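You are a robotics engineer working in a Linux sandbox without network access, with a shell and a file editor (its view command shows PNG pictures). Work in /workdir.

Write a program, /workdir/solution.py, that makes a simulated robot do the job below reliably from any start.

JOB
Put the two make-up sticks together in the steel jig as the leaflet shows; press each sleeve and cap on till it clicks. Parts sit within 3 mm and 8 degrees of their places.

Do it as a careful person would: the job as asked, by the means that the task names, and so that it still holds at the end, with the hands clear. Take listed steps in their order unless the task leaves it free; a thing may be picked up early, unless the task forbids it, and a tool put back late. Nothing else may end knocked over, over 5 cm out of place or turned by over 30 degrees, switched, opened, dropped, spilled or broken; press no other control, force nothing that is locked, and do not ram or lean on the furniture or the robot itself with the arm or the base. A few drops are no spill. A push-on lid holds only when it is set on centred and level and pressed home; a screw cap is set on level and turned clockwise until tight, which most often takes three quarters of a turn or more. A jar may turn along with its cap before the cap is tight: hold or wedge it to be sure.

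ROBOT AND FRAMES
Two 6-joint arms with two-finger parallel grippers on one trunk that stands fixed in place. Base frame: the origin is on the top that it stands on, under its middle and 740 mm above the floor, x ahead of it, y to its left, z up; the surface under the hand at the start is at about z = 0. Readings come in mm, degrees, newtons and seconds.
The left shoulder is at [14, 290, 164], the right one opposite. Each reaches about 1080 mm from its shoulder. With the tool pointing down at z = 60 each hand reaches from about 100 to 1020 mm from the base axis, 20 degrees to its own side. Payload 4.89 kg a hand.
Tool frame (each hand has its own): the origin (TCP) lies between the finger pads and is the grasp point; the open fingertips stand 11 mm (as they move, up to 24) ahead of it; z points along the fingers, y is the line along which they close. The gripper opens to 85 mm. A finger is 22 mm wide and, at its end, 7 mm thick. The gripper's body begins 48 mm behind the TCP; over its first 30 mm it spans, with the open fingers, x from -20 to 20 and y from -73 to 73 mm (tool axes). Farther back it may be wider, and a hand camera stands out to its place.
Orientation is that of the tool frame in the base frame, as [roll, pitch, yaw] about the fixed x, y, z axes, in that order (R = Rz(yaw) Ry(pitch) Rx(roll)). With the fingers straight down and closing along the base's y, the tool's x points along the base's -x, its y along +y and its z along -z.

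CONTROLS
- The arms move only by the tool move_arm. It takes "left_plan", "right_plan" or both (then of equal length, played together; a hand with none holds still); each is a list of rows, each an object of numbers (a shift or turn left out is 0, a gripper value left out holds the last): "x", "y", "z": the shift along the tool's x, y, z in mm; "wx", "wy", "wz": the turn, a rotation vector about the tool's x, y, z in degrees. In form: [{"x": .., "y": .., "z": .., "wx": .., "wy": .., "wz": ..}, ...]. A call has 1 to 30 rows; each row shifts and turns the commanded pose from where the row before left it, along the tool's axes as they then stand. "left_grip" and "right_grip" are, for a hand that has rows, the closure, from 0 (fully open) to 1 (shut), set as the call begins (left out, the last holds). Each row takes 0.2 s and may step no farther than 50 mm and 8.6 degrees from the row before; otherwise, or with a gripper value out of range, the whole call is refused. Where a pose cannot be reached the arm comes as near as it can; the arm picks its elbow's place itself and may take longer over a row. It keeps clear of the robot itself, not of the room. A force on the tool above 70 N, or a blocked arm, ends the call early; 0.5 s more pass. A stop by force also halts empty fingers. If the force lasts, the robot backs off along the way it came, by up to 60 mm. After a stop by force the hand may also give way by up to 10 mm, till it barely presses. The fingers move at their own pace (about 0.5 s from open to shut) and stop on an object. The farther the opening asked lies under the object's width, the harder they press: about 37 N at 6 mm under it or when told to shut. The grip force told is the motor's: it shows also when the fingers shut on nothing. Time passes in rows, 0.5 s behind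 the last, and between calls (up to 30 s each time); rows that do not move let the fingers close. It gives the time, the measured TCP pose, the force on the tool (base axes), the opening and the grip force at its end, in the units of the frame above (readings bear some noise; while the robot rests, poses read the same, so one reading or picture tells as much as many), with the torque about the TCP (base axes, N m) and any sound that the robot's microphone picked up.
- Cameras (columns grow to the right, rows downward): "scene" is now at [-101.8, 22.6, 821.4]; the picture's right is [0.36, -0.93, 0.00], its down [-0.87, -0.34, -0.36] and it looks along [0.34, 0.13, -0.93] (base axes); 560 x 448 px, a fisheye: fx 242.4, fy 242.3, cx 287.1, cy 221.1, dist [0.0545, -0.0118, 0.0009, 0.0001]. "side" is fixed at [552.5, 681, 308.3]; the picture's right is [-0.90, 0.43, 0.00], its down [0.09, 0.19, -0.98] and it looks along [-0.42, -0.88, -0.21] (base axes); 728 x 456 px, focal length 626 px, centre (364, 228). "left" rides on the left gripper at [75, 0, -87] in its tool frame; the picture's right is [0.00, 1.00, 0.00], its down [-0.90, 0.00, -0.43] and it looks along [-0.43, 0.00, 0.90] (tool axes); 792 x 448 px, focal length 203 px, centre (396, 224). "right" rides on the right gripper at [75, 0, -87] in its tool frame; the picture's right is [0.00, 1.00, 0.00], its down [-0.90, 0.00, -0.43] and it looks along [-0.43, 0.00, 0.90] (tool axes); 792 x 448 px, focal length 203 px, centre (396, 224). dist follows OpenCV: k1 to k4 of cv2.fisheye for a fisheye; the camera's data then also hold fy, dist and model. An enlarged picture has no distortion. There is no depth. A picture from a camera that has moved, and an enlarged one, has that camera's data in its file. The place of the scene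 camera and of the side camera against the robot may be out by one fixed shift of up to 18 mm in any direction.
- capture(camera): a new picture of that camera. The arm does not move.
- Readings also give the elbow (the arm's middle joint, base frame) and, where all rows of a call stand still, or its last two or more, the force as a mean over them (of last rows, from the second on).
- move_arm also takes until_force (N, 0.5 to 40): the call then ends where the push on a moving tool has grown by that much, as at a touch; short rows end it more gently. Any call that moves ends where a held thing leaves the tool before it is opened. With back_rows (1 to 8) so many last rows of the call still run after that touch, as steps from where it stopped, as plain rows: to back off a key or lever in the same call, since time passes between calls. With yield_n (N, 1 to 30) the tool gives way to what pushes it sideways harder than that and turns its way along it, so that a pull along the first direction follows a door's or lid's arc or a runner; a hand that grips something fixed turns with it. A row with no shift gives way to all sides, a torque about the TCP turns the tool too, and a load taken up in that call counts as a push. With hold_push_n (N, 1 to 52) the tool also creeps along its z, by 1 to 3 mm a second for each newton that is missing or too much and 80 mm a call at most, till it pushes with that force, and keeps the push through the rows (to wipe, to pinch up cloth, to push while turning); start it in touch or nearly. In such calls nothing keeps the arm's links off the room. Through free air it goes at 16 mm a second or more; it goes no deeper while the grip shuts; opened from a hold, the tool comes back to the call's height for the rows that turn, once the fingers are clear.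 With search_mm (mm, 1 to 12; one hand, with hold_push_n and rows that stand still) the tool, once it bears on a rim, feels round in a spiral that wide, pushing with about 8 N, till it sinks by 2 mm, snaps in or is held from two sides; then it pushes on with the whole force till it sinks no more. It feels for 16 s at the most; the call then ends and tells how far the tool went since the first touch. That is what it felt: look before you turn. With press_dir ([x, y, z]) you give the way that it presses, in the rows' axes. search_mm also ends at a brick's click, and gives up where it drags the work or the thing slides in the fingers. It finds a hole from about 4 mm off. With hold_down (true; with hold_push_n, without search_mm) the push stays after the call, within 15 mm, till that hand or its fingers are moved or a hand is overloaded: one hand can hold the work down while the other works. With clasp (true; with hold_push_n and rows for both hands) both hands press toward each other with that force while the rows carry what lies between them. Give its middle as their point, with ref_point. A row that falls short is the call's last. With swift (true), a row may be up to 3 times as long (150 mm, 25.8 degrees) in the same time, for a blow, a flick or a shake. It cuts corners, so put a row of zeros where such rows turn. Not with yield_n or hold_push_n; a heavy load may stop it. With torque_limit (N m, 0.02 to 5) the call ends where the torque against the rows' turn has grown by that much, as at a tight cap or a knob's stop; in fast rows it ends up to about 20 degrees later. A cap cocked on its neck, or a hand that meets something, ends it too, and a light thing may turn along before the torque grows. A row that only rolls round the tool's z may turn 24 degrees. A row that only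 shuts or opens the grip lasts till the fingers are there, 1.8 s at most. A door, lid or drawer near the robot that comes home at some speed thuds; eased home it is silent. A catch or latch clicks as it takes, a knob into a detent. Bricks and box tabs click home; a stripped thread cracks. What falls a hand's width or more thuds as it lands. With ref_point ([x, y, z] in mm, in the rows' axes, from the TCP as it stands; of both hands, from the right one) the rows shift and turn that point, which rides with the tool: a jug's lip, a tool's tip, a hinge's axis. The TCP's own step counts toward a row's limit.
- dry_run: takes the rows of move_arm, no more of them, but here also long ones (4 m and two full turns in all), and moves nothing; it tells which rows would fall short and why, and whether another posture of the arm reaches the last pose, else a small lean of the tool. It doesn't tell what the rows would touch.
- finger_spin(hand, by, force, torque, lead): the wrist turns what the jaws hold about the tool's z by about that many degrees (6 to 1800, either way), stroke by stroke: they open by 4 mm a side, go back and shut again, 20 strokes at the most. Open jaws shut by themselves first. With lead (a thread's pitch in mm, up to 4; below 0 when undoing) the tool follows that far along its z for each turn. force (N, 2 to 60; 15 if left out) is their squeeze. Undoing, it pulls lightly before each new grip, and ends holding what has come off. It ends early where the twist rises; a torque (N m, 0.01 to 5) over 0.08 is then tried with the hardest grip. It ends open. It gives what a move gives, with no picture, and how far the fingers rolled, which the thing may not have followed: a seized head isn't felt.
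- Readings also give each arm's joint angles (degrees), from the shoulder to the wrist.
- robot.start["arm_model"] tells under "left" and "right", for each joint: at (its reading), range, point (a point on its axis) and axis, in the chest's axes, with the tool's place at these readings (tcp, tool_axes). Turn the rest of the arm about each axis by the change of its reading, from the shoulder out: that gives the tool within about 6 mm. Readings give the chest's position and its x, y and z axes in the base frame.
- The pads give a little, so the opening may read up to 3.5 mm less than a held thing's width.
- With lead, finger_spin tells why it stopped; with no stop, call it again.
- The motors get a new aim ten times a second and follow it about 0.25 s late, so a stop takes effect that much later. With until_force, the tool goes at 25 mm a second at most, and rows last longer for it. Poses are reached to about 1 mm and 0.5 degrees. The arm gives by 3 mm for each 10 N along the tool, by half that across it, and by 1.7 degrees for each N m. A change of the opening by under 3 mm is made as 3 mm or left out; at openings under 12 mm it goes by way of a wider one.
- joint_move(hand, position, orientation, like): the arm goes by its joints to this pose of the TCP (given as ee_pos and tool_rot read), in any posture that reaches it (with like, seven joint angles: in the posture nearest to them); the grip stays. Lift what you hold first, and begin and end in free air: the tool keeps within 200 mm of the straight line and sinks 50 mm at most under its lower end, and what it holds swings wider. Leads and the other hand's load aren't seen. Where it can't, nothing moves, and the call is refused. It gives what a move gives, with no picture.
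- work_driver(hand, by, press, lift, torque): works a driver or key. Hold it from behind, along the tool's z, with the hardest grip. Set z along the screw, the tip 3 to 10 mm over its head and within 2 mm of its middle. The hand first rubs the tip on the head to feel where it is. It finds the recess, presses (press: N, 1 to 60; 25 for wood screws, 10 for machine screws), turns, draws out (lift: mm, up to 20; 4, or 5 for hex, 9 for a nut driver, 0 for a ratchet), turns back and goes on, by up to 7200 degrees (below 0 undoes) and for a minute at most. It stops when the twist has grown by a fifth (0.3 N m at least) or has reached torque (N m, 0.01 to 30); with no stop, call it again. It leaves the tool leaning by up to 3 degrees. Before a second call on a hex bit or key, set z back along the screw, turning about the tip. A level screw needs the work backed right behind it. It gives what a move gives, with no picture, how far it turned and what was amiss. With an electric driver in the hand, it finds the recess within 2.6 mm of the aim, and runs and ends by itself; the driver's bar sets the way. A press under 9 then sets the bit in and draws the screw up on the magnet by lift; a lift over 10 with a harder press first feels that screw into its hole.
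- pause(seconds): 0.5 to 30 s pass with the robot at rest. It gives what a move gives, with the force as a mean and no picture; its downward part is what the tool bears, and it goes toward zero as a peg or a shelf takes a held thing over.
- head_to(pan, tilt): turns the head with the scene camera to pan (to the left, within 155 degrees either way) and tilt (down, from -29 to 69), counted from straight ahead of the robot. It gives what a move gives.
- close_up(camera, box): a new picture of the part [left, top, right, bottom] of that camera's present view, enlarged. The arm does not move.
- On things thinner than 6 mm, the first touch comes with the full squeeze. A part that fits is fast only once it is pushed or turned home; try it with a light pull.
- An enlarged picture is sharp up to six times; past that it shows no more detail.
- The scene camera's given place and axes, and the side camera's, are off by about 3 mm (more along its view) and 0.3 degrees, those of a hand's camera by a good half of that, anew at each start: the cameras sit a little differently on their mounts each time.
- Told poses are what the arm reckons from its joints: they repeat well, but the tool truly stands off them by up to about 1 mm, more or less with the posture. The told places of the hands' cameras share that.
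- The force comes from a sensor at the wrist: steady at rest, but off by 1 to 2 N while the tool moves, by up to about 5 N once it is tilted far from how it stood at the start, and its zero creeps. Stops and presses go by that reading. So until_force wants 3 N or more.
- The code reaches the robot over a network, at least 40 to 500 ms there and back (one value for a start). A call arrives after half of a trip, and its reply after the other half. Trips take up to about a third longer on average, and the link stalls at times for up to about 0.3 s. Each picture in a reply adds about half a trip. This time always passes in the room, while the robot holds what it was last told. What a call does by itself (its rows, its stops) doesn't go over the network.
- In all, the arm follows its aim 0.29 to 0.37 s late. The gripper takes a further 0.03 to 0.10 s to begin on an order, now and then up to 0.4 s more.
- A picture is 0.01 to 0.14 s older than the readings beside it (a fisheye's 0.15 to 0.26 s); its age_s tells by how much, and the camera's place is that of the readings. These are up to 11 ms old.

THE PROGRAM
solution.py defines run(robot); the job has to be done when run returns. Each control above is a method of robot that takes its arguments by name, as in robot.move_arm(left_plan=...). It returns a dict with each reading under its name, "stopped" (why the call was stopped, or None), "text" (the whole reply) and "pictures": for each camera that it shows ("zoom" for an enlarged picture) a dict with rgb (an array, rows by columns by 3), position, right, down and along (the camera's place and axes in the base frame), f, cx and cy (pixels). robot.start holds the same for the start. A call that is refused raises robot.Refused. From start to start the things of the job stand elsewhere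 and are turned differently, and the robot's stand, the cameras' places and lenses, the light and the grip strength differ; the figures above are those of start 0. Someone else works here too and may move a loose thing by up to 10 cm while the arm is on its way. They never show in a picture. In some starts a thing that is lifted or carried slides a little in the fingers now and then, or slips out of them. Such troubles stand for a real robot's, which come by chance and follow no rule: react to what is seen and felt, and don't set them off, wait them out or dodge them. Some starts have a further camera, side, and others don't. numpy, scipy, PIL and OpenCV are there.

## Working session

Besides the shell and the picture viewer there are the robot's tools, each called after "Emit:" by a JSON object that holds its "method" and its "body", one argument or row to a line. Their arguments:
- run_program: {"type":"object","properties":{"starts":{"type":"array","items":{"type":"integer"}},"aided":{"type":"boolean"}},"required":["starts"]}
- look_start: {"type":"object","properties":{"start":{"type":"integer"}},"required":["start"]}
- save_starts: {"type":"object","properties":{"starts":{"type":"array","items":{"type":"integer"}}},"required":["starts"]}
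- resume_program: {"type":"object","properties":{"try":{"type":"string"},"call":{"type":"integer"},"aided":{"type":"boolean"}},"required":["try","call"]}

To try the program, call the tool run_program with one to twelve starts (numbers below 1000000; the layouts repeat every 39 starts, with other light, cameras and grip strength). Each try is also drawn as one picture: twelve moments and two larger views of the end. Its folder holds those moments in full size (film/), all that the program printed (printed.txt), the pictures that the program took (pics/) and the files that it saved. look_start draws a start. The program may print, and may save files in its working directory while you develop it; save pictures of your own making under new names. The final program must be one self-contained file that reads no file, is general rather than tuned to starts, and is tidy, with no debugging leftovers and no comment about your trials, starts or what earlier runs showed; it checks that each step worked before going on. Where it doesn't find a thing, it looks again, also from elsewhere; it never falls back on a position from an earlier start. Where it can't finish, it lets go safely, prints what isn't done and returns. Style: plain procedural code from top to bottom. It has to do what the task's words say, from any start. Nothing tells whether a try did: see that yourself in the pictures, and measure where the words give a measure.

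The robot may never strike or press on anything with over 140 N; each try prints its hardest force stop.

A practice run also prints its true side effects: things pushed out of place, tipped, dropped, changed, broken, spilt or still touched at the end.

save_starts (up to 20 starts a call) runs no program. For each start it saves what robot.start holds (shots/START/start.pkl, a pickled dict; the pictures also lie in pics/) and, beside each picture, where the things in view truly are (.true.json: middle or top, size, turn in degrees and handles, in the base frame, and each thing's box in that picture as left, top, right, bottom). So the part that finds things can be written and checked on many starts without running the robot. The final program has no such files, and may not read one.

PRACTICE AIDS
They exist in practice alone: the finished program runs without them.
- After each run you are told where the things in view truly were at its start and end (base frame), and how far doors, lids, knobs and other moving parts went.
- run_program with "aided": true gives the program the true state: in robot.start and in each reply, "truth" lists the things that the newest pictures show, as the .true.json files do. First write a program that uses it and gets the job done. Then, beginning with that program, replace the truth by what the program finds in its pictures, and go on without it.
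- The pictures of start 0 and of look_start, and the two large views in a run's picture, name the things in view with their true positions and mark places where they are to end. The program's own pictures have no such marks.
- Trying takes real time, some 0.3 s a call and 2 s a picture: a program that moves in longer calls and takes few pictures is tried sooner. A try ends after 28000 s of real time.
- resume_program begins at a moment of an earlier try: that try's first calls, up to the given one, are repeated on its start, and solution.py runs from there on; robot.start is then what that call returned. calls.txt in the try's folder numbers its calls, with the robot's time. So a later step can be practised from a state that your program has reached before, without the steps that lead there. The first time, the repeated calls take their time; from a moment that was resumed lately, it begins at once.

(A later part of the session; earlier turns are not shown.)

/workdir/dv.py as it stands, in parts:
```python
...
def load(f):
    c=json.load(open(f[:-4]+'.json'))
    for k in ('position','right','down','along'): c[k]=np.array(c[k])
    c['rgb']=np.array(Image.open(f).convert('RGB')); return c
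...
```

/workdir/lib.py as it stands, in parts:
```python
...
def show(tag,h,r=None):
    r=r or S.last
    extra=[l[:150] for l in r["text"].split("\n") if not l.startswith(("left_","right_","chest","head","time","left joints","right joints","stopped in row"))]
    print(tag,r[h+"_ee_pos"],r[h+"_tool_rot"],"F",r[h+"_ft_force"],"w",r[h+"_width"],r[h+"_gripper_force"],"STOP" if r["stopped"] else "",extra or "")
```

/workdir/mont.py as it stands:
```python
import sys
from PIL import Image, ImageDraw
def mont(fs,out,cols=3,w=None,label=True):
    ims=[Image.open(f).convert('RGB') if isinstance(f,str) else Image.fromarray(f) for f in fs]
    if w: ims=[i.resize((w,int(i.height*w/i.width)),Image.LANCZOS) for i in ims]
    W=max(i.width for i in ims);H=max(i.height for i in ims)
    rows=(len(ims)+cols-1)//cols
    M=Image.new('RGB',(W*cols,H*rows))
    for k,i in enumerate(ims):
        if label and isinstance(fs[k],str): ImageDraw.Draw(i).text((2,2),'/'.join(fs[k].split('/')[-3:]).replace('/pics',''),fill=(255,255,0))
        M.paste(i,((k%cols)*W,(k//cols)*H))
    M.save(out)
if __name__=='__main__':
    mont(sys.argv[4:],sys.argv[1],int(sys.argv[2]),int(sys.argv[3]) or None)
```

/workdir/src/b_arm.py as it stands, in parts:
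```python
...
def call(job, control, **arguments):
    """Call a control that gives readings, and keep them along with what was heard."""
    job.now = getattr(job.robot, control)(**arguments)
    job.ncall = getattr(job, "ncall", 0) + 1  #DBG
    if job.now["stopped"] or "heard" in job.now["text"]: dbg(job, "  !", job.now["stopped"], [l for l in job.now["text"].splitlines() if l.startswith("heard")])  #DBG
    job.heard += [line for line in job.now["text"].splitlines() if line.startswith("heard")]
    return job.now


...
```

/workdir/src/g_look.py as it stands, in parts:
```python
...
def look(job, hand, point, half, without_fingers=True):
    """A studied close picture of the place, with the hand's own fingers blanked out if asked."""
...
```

View /workdir/runs/012_start0/film.png

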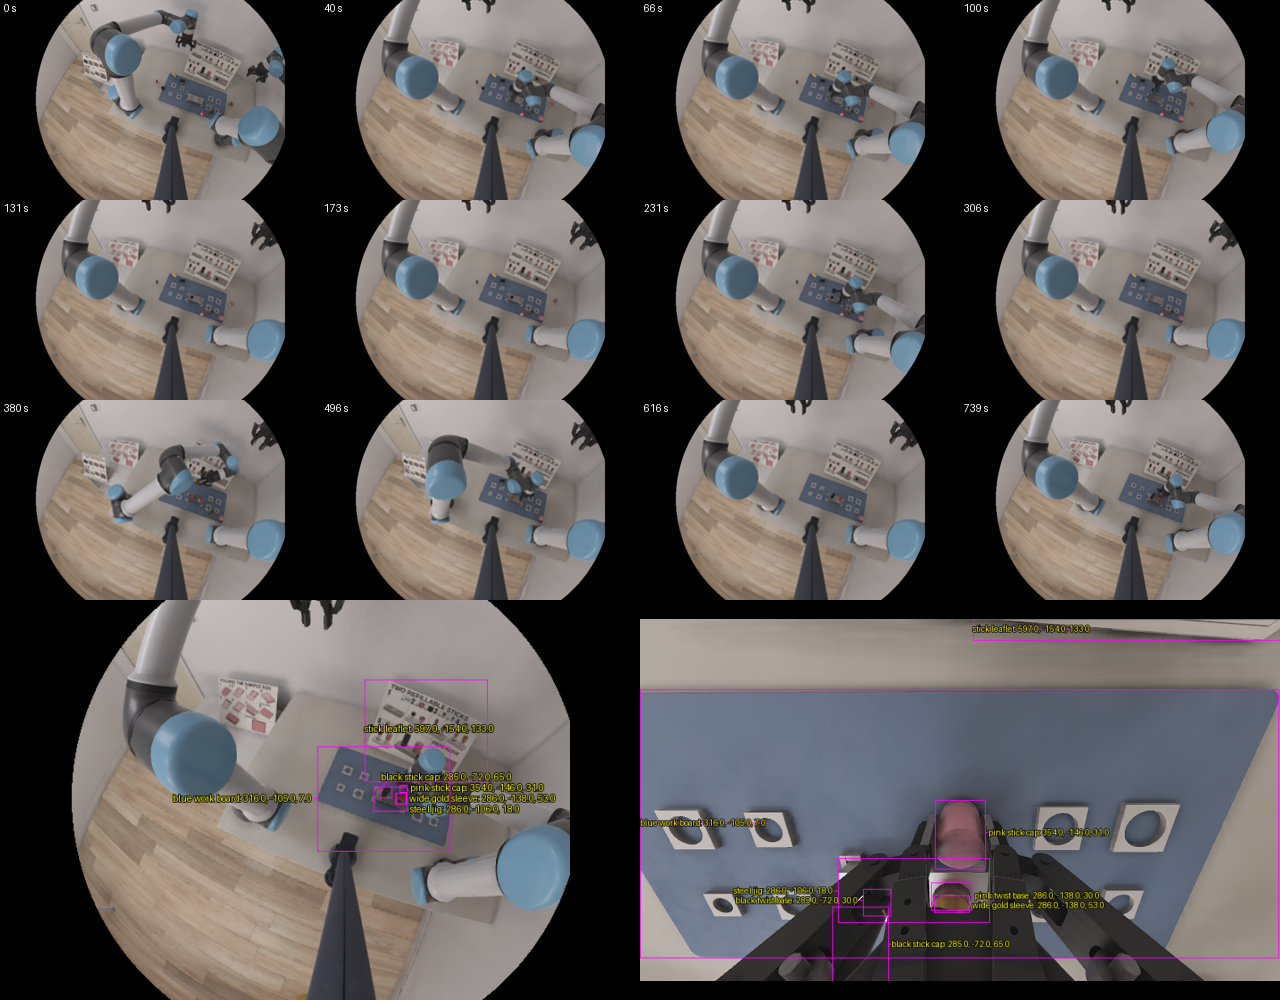

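```bash
cd /workdir && sed -i 's/job.now\["stopped"\], \[l for/str(job.now["stopped"])[:48], [l for/' src/b_arm.py; grep -v ' pic ' runs/012_start1/log.txt | grep -v survey | sed 's/the force on the tool changed.*got//; s/; the commanded pose is now the measured one//; s/stopped in//' | cut -c1-150; ls runs/012_start0 | grep jpg | tr '\n' ' '
```

```text
  12.9 c8   jig [np.float64(3.6), np.float64(1.63)] [287.81  -6.46  28.07] [ 1.06 -2.55  0.07]
  41.9 c15  seat black base left turn 0 1.43 [-2.9   0.51 -2.19]
  50.0 c19  close black base 1.53 [293.05 100.7   18.94] 2.45 moved [-1.7   3.66  0.84]
  55.9 c22  take black base put in left short 0.38 spare 16 tool z [ 0.  0. -1.] x [-0.71  0.71  0.  ]
  58.2 c24    width 26.40 grip 21.60 F [0.1 0.4 0. ]
  64.9 c27  held black base 1.00 shift [0.73 1.32 1.24] turn -2.85
  64.9 c27    straight 0.88 shift [0.27 1.33 1.74]
  73.1 c29    rim [ 1.02  0.19 -3.54] F [-1.6 -0.3 -0.3]
  74.9 c30    !  row 5 (left hand):  []
  74.9 c30    down [-0.08  0.09  0.46] F [-0.2 -0.3  0.8]
  74.9 c30  put in black base True to go 0.46 F [-0.2 -0.3  0.8]
 104.3 c40  seat pink base right turn 0 1.46 [-2.21 -2.58 -0.56]
 111.2 c44  close pink base 1.97 [ 268.71 -272.82   20.25] 0.70 moved [-1.42 -0.06  2.29]
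 117.4 c47  take pink base put in right short 0.86 spare 16 tool z [ 0.  0. -1.] x [-1.  0.  0.]
 119.7 c49    width 33.60 grip 18.20 F [0.3 0.  0.4]
 125.0 c52  held pink base 1.24 shift [-1.92 -0.04 -0.65] turn -0.95
 125.0 c52    straight 1.18 shift [-1.97 -0.03 -0.63]
 133.5 c54    rim [ 0.31 -0.13 -4.09] F [0.  1.  0.1]
 135.1 c55    !  row 5 (right hand):  []
 135.1 c55    down [0.21 0.27 1.31] F [-0.4  0.   1. ]
 135.1 c55  put in pink base True to go 1.31 F [-0.4  0.   1. ]
 161.3 c65  seat foundation refill left turn 0 0.92 [-2.82 -1.42  1.9 ]
 169.7 c69  close foundation refill 1.33 [395.22  61.01  36.49] 0.28 moved [-1.5   5.16  0.51]
 176.1 c72  take foundation refill put in left short 0.54 spare 16 tool z [ 0.  0. -1.] x [-0.5   0.87  0.  ]
 178.6 c74    width 17.20 grip 17.50 F [ 0.4 -0.8  0.2]
 185.7 c77  held foundation refill 0.98 shift [2.34 1.06 1.16] turn 4.67
 188.5 c79  held foundation refill 0.98 shift [ 1.13  0.62 -3.69] turn -7.87
 196.1 c81  held foundation refill 1.19 shift [-2.16 -1.14  1.17] turn 1.22
 196.1 c81    straight 1.14 shift [-1.71 -1.14  0.34]
 204.2 c83    !  row 10 (left hand):  []
 204.2 c83  set down foundation refill at [-0.19 -0.71  2.92] F [ 0.2  0.4 -0.4]
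 211.8 c89  close foundation refill 1.34 [360.62  31.54  37.26] 0.26 moved [-0.81  0.38  1.26]
 217.8 c92  take foundation refill put in left short 0.59 spare 16 tool z [ 0.  0. -1.] x [-0.5   0.87  0.  ]
 220.0 c94    width 17.20 grip 17.50 F [0.1 0.1 0.2]
 224.6 c96    !  row 11 (left hand): the held thing left the tool ['heard: thud']
 246.3 c102 close foundation refill 1.57 [350.84  57.13  17.4 ] 86.47 moved [-3.39  2.2   0.49]
 252.3 c105 take foundation refill stand left short 0.39 spare 16 tool z [-0.36 -0.61 -0.71] x [-0.36 -0.61  0.71]
 254.8 c107   width 17.20 grip 18.50 F [0.2 0.3 0. ]
 261.0 c110 held foundation refill 1.31 shift [-0.44  1.42 -1.38] turn -9.90
 266.6 c112 held foundation refill 1.47 shift [-0.18 -1.13  1.8 ] turn -2.82
 266.6 c112   straight 1.39 shift [ 0.76 -1.15  1.04]
 275.1 c114   !  row 11 (left hand):  []
 275.1 c114 set down foundation refill at [ 0.53  0.57 -0.53] F [-0.4 -0.7  0.1]
 286.3 c121 seat foundation refill left turn 0 0.97 [-2.39 -2.13  1.91]
 293.0 c125 close foundation refill 1.31 [386.83  -6.53  36.67] 0.25 moved [-6.48  0.4   0.67]
 299.0 c128 take foundation refill put in left short 0.43 spare 16 tool z [ 0.  0. -1.] x [-1.  0.  0.]
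 301.5 c130   width 17.20 grip 17.30 F [-0.3  0.2 -0.4]
 307.6 c133 held foundation refill 1.01 shift [1.85 1.38 2.11] turn 4.07
 314.7 c135   rim [ 0.06 -0.58 -3.78] F [0.6 0.4 0.5]
 316.7 c136   !  row 6 (left hand):  []
 316.7 c136   down [ 0.56 -0.28  4.92] F [0.3 1.1 0.7]
 325.4 c137   !  row 2 (left hand): it sank and bears again, or is held from two sides []
 325.4 c137   search [-0.74 -2.98 -3.78] F [0.2 1.1 2. ] time: 325.4
 325.4 c137 put in foundation refill True to go -3.78 F [0.2 1.1 2. ]
 350.2 c147 seat blush refill right turn 0 1.07 [-2.16 -1.42  1.25]
 358.3 c151 close blush refill 1.71 [429.42 -39.1   34.  ] 0.08 moved [-1.28  2.11  2.07]
 364.1 c154 take blush refill put in right short 0.58 spare 16 tool z [ 0.  0. -1.] x [-0.71 -0.71  0.  ]
 366.6 c156   width 24.80 grip 17.60 F [ 0.2 -0.7 -0.2]
 373.1 c159 held blush refill 1.65 shift [-0.78 -0.01 -2.49] turn -1.53
 373.1 c159   straight 1.56 shift [-0.82 -0.02 -2.13]
 380.6 c161   rim [ 0.28  0.12 -3.98] F [-0.1 -0.3 -0.5]
 383.3 c162   !  row 9 (right hand):  []
 383.3 c162   down [0.08 0.12 0.62] F [0.7 0.5 0.4]
 383.3 c162 put in blush refill True to go 0.62 F [0.7 0.5 0.4]
 408.4 c171 close slim sleeve 1.55 [398.33 240.62  16.3 ] 89.68 moved [-0.74  2.64 -2.46]
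 414.6 c174 take slim sleeve stand left short 0.74 spare 16 tool z [ 0.25 -0.43 -0.87] x [-0.44  0.75 -0.5 ]
 417.4 c176   width 22.00 grip 37.20 F [ 0.6 -0.3  0.6]
 424.9 c179 held slim sleeve 1.19 shift [1.07 1.07 0.15] turn 1.60
 424.9 c179   straight 0.96 shift [-0.07  0.87  1.88]
 427.7 c180   !  row 8 (left hand): the held thing left the tool []
 448.6 c186 close slim sleeve 1.64 [432.9  163.62  17.23] 89.31 moved [-2.94  0.43 -1.49]
 454.5 c189 take slim sleeve stand left short 1.66 spare 16 tool z [ 0.23 -0.67 -0.71] x [ 0.23 -0.67  0.71]
 457.3 c191   width 22.00 grip 37.40 F [ 0.2 -0.4  0.3]
 464.7 c194 held slim sleeve 0.94 shift [ 9.93  1.31 -9.11] turn -40.14
 468.3 c196 held slim sleeve 0.79 shift [-0.54  0.33  1.47] turn 1.27
 468.3 c196   straight 0.70 shift [-0.31  0.37  1.39]
 475.5 c198   !  row 4 (left hand):  []
 475.5 c198 set down slim sleeve at [-1.05  0.33  8.08] F [ 0.   0.5 -0.1]
 484.1 c205 seat slim sleeve left turn 0 1.37 [-2.86 -1.54  1.5 ]
 512.9 c215 close slim sleeve 1.41 [374.95  54.8   16.67] 90.00 moved [-0.67  1.08 -2.21]
 518.9 c218 take slim sleeve stand left short 0.66 spare 16 tool z [-0.23 -0.44 -0.87] x [ 0.41  0.76 -0.5 ]
 521.8 c220   width 22.00 grip 37.40 F [-1.   0.6 -0.2]
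 530.4 c223 held slim sleeve 1.20 shift [0.58 1.12 0.81] turn 1.59
 530.4 c223   straight 0.99 shift [-0.58  0.97  2.57]
 539.1 c225   !  row 10 (left hand):  []
 539.1 c225 set down slim sleeve at [ 0.29  0.1  -0.25] F [0.3 0.1 0.6]
 551.4 c232 seat slim sleeve left turn 0 1.37 [-2.63 -1.84  1.51]
 557.2 c236 close slim sleeve 1.33 [394.06 190.82  30.15] 1.06 moved [ 2.26 -0.98  0.65]
 563.1 c239 take slim sleeve put in left short 1.04 spare 16 tool z [ 0.  0. -1.] x [ 0.87 -0.5   0.  ]
 566.4 c241   width 22.00 grip 36.90 F [1.2 0.7 0.1]
 571.1 c244 held slim sleeve 1.25 shift [-0.09  1.36  1.85] turn -0.16
 571.1 c244   straight 1.24 shift [-0.17  1.38  1.95]
 576.7 c246   rim [-0.2  -0.3  -4.01] F [0.1 1.  0.9]
 584.9 c248   !  row 2 (left hand):  []
 584.9 c248   down [0.3  0.2  1.39] F [0.9 0.9 2.7]
 587.0 c249   press 12 dz -0.50 F [-0.5  1.9 11. ]
 589.0 c250   press 18 dz -0.20 F [-2.2  3.3 17.2]
 591.0 c251   press 24 dz -0.20 F [-3.2  4.4 22.5]
 593.1 c252   press 30 dz -4.70 F [-4.2  3.4 25.1]
 595.1 c253   press 36 dz -9.30 F [-1.8  5.8 32.6]
 597.6 c255 put in slim sleeve False to go 1.39 F [ 0.7 -0.5  1.6]
 602.3 c258 held slim sleeve 0.64 shift [-2.7   0.08 -7.32] turn -6.70
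f001_jig.jpg f002_jig.jpg f003_survey.jpg f004_survey.jpg f005_jig.jpg f006_close_black_base.jpg f007_close_black_base.jpg f008_held_black_base.jpg f009_held_black_base.jpg f010_held_black_base.jpg f011_close_black_base.jpg f012_held_black_base.jpg f013_survey.jpg f014_survey.jpg f015_jig.jpg f016_close_pink_base.jpg f017_survey.jpg f018_survey.jpg f019_jig.jpg f020_close_pink_base.jpg f021_held_pink_base.jpg f022_survey.jpg f023_survey.jpg f024_seat_foundation_refill.jpg f025_close_foundation_refill.jpg f026_held_foundation_refill.jpg f027_survey.jpg f028_survey.jpg f029_seat_blush_refill.jpg f030_close_blush_refill.jpg f031_held_blush_refill.jpg f032_survey.jpg f033_survey.jpg f034_close_slim_sleeve.jpg f035_held_slim_sleeve.jpg f036_seat_slim_sleeve.jpg f037_close_slim_sleeve.jpg f038_held_slim_sleeve.jpg f039_survey.jpg f040_survey.jpg f041_seat_wide_sleeve.jpg f042_close_wide_sleeve.jpg f043_held_wide_sleeve.jpg f044_survey.jpg f045_survey.jpg f046_close_black_cap.jpg f047_held_black_cap.jpg f048_held_black_cap.jpg f049_seat_black_cap.jpg f050_close_black_cap.jpg f051_held_black_cap.jpg f052_survey.jpg f053_survey.jpg f054_close_pink_cap.jpg f055_held_pink_cap.jpg f056_close_pink_cap.jpg f057_held_pink_cap.jpg f058_seat_pink_cap.jpg f059_close_pink_cap.jpg f060_held_pink_cap.jpg f061_held_pink_cap.jpg 
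```

```bash
cd /workdir && R=runs/012_start0; python3 mont.py /tmp/m.png 4 480 $R/f006*.jpg $R/f007*.jpg $R/f008*.jpg $R/f009*.jpg $R/f010*.jpg $R/f012*.jpg $R/f021*.jpg $R/f024*.jpg $R/f026*.jpg $R/f029*.jpg $R/f031*.jpg $R/f036*.jpg; python3 mont.py /tmp/m2.png 4 480 $R/f038*.jpg $R/f041*.jpg $R/f043*.jpg $R/f049*.jpg $R/f051*.jpg $R/f057*.jpg $R/f058*.jpg $R/f059*.jpg $R/f060*.jpg $R/f061*.jpg $R/f035*.jpg $R/f047*.jpg
```

```text
(no output)
```

View /tmp/m.png

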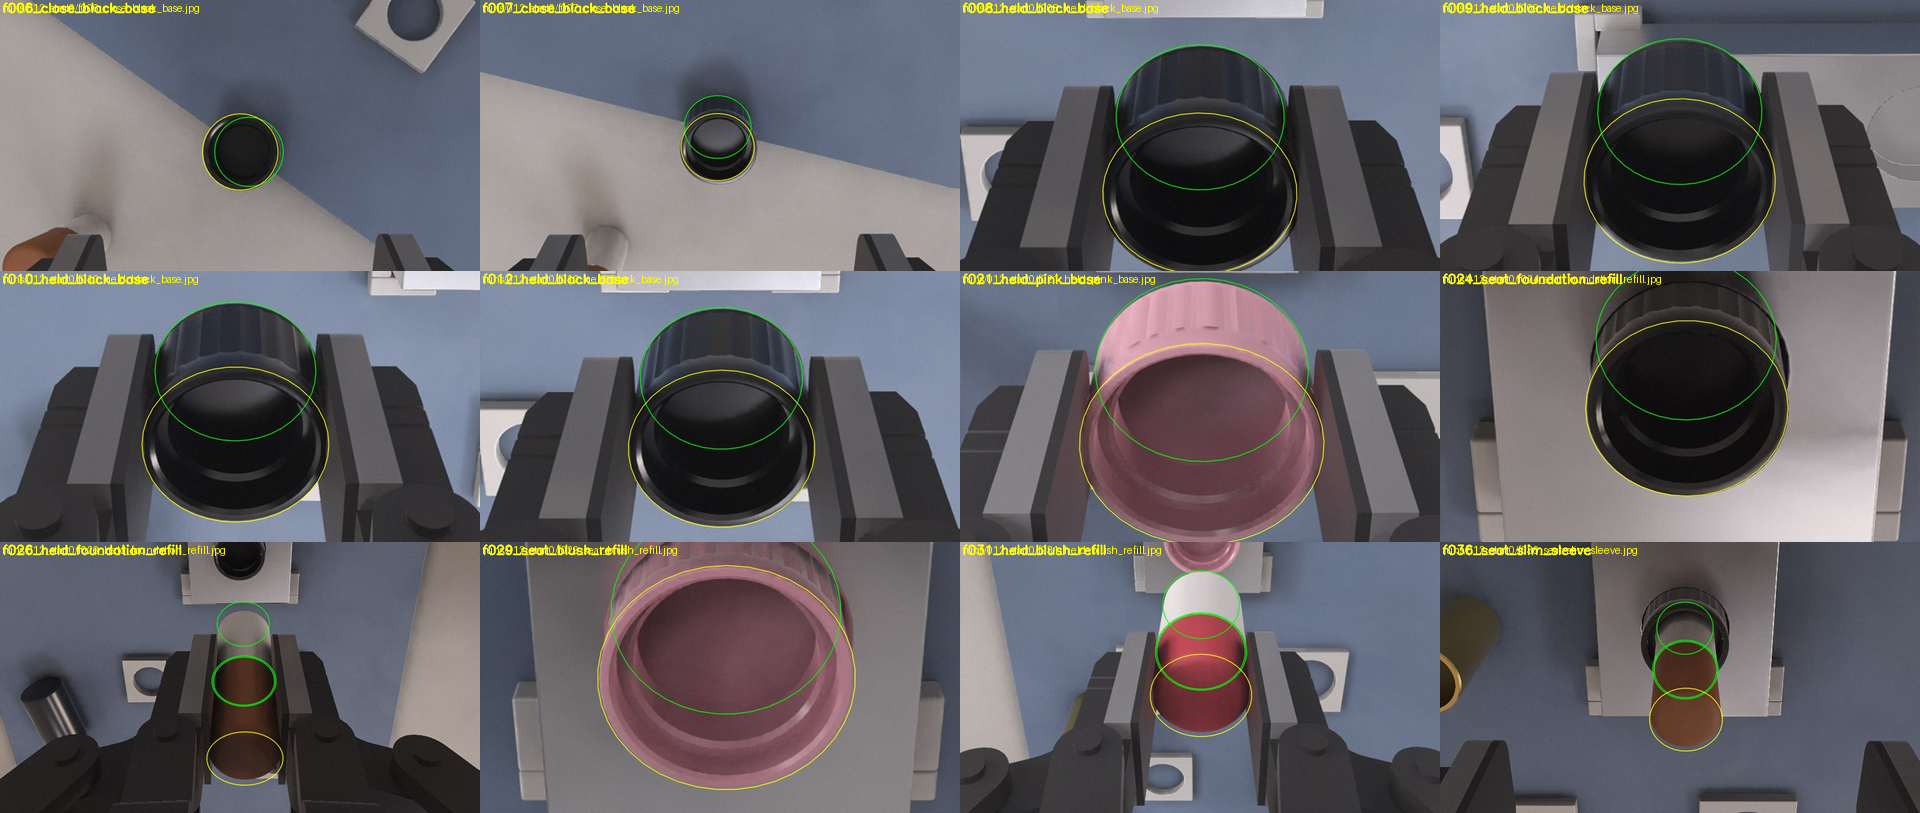

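View /tmp/m2.png

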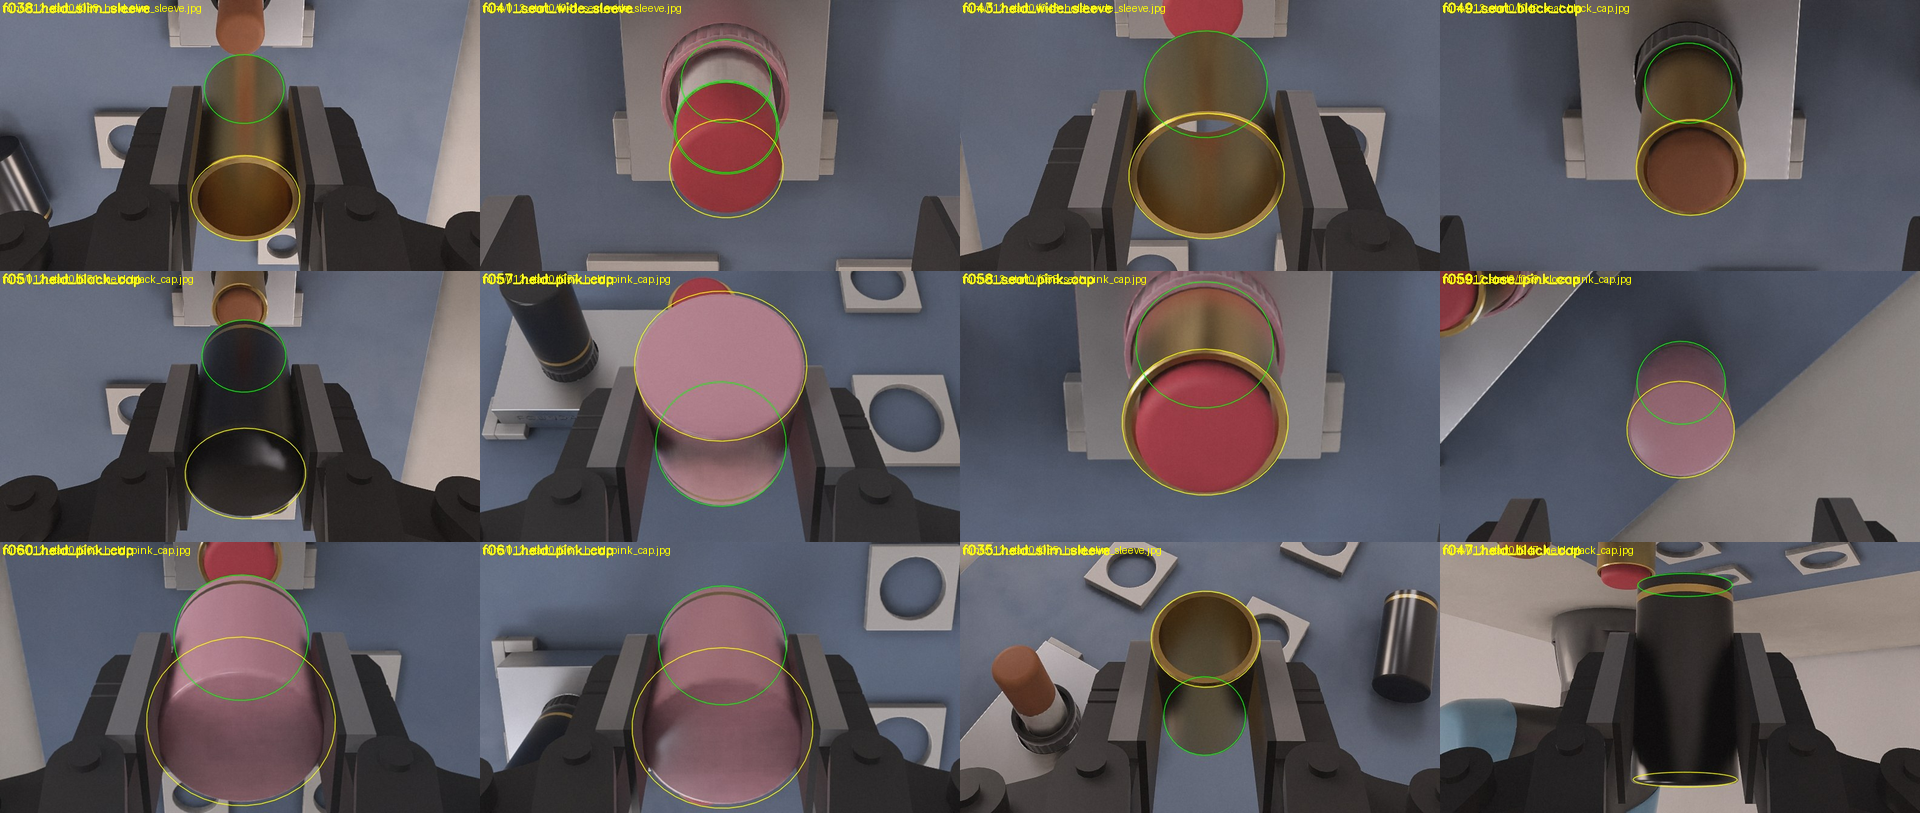

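```bash
cd /workdir && R=runs/012_start1; python3 mont.py /tmp/m.png 4 480 $R/f*held_found*.jpg $R/f*held_slim*.jpg; ls $R/f*held_found*.jpg $R/f*held_slim*.jpg | wc -l; cat dv.py tv.py | head -120
```

```text
12
import json, numpy as np, cv2
from PIL import Image
np.set_printoptions(precision=2, suppress=True, linewidth=200)
def load(f):
    c=json.load(open(f[:-4]+'.json'))
    for k in ('position','right','down','along'): c[k]=np.array(c[k])
    c['rgb']=np.array(Image.open(f).convert('RGB')); return c
def bp(c,uv,ax,val):
    uv=np.array(uv,float)
    d=c['along']+(uv[...,:1]-c['cx'])/c['f']*c['right']+(uv[...,1:]-c['cy'])/c['f']*c['down']
    t=(val-c['position'][ax])/d[...,ax]
    return c['position']+t[...,None]*d
def ortho(c,x0,y0,half,z,ppm):
    n=int(2*half*ppm); g=(np.arange(n)+0.5)/ppm-half
    X,Y=np.meshgrid(x0-g,y0-g,indexing='ij')
    d=np.stack([X,Y,np.full_like(X,z)],-1)-c['position']
    w=d@c['along']
    return cv2.remap(c['rgb'],(c['cx']+c['f']*(d@c['right'])/w-0.5).astype('f4'),(c['cy']+c['f']*(d@c['down'])/w-0.5).astype('f4'),cv2.INTER_LINEAR)
def fish_ortho(c,x0,y0,hx,hy,z,ppm):
    gx=(np.arange(int(2*hx*ppm))+0.5)/ppm-hx; gy=(np.arange(int(2*hy*ppm))+0.5)/ppm-hy
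    X,Y=np.meshgrid(x0-gx,y0-gy,indexing='ij')
    d=np.stack([X,Y,np.full_like(X,z)],-1)-c['position']
    a,b,w=d@c['right'],d@c['down'],d@c['along']
    r=np.hypot(a,b); t=np.arctan2(r,w); k=c['dist']
    td=t*(1+k[0]*t**2+k[1]*t**4+k[2]*t**6+k[3]*t**8)
    return cv2.remap(c['rgb'],(c['cx']+c['f']*td*a/r-0.5).astype('f4'),(c['cy']+c['fy']*td*b/r-0.5).astype('f4'),cv2.INTER_LINEAR)
from solution import *
import dv,glob,json,time
from mont import mont
def shortname(n):
    for k in PARTS:
        a,b=k.split()
        if a in n and b in n: return k
def draw(img,view,name,c,a,col=(0,255,0)):
    part=PARTS[name]; u,v=square_to(a); t=np.linspace(0,2*np.pi,40)[:,None]
    for low,high,r,*_ in part.sections:
        for h,cc in ((low,col),(high,(255,255,0) if high==part.length else col)):
            P=project(view,c+a*(h-part.length/2)+r*(np.cos(t)*u+np.sin(t)*v))
            cv2.polylines(img,[np.round(P*16).astype('i4')],False,cc,1,cv2.LINE_AA,4)
def dataset(d):
    L=json.load(open(d+'/log.json')); T={shortname(k) or k:t for k,t in L['T'].items()}
    B={h:board_in(dv.load(glob.glob(d+f'/pics/00[1-9]_{h}.png')[0])) for h in HANDS}
    job=Record(board=np.array(T['blue work board']['centre'][:2],float),board_axes=np.eye(2),poses={},shoulder={h:np.array([60.,420*s,164]) for h,s in HANDS.items()})
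    return L['log'],T,B,job,sorted(glob.glob(d+'/pics/*zoom.png'))
import pickle
def restore(path):
    """path: runs/NNN_startK/fNNN_xxx.pkl -> job, raw view (with rgb), hand"""
    import os
    st,v=pickle.load(open(path,'rb')); d=os.path.dirname(path)
    job=Record(**st); job.tries=0; job.dice=np.random.default_rng(0); job.heard=[]
    best=None
    for f in glob.glob(d+'/pics/*zoom.json'):
        j=json.load(open(f)); e=np.linalg.norm(np.array(j['position'])-v['position'])+abs(j['cx']-v['cx'])+abs(j['f']-v['f'])+0.01*abs(int(os.path.basename(f)[:3])-job.ncall)
        if best is None or e<best[0]: best=(e,f)
    v['rgb']=dv.load(best[1][:-5]+'.png')['rgb']
    hand=min(HANDS,key=lambda h:np.linalg.norm(np.array(job.now[h+'_ee_pos'])-v['position']))
    return job,v,hand
import solution
solution.dbg=lambda job,*a:print('   ',*a)
solution.dbg_save=lambda job,tag,view,img:SHOTS.append(img)
SHOTS=[]
def offline(path):
    job,v,hand=restore(path)
    solution.close_view=lambda *a:dict(v)
    return job,v,hand
```

View /tmp/m.png

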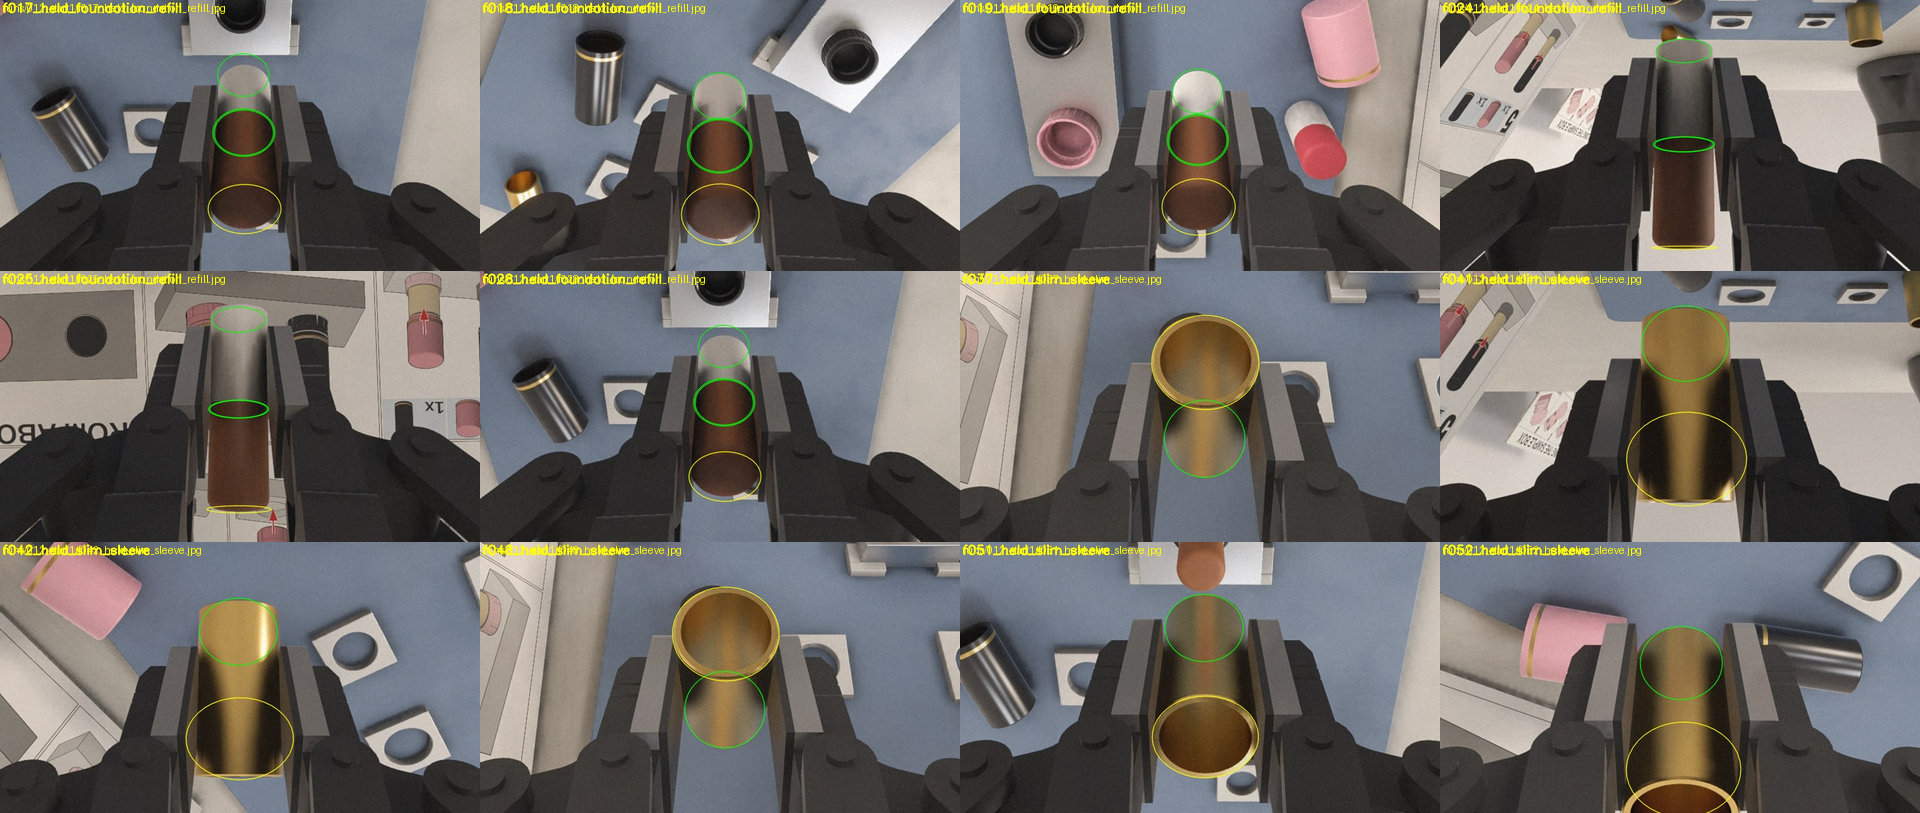

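```bash
cd /workdir
grep -n "truth" dev_collect.py | head; python3 - <<'E'
import json
print(json.dumps(json.load(open('/workdir/shots/0/pics/000_left.true.json')))[:700])
E
ls runs/012_start0 | grep -v '^f[0-9]'; head -c 1200 runs/012_start0/calls.txt
```

```text
7:    T={t["name"]:t for t in st["truth"]}
14:        r=robot.capture(camera=h); T.update({t["name"]:t for t in r["truth"]})
{"time_s": 0.0, "things": [{"name": "black twist base", "centre": [282.0, 174.0, 18.0], "size": [26.0, 26.0, 20.0], "yaw": 121.0, "tilt": 0, "foot_top_z": [8.0, 28.0]}, {"name": "foundation refill", "centre": [314.0, 240.0, 28.0], "size": [18.0, 18.0, 56.0], "yaw": -88.0, "tilt": 0, "foot_top_z": [0.0, 56.0]}, {"name": "pink twist base", "centre": [371.0, -437.0, 10.0], "size": [34.0, 34.0, 20.0], "yaw": -48.0, "tilt": 0, "foot_top_z": [0.0, 20.0]}, {"name": "blush refill", "centre": [192.0, -193.0, 32.0], "size": [25.0, 25.0, 48.0], "yaw": 95.0, "tilt": 0, "foot_top_z": [8.0, 56.0]}, {"name": "slim gold sleeve", "centre": [436.0, 129.0, 19.0], "size": [22.0, 22.0, 43.0], "yaw": 160.0, "tilt
calls.txt
film
film.png
log.txt
pics
printed.txt
solution.py
1 1.6 s move_arm
2 2.9 s move_arm
3 5.4 s move_arm
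4 8.0 s move_arm
5 8.0 s capture
6 8.2 s capture
7 11.9 s move_arm
8 12.0 s close_up
9 16.1 s move_arm
10 16.1 s close_up
11 16.3 s close_up
12 34.0 s move_arm
13 37.9 s move_arm
14 39.6 s move_arm
15 39.7 s close_up
16 41.5 s move_arm
17 42.6 s move_arm
18 45.3 s move_arm
19 45.4 s close_up
20 46.8 s move_arm
21 48.5 s move_arm
22 48.6 s close_up
23 50.2 s move_arm
24 51.3 s move_arm
25 54.0 s move_arm
26 55.1 s move_arm
27 56.1 s move_arm
28 57.8 s move_arm
29 60.1 s move_arm
30 60.2 s close_up
31 65.6 s move_arm
32 67.3 s move_arm
33 74.7 s move_arm
34 76.2 s move_arm
35 79.8 s move_arm
36 79.8 s close_up
37 83.9 s move_arm
38 84.0 s close_up
39 89.6 s move_arm
40 92.2 s move_arm
41 93.4 s move_arm
42 94.9 s move_arm
43 96.2 s move_arm
44 97.4 s move_arm
45 98.9 s move_arm
46 99.0 s close_up
47 100.5 s move_arm
48 101.6 s move_arm
49 104.3 s move_arm
50 106.1 s move_arm
51 107.0 s move_arm
52 108.7 s move_arm
53 110.1 s move_arm
54 110.1 s close_up
55 115.1 s move_arm
56 117.6 s move_arm
57 123.4 s move_arm
58 124.6 s move_arm
59 126.1 s move_arm
60 127.2 s move_arm
61 130.9 s move_arm
62 131.0 s close_up
63 131.1 s close_up
64 
```

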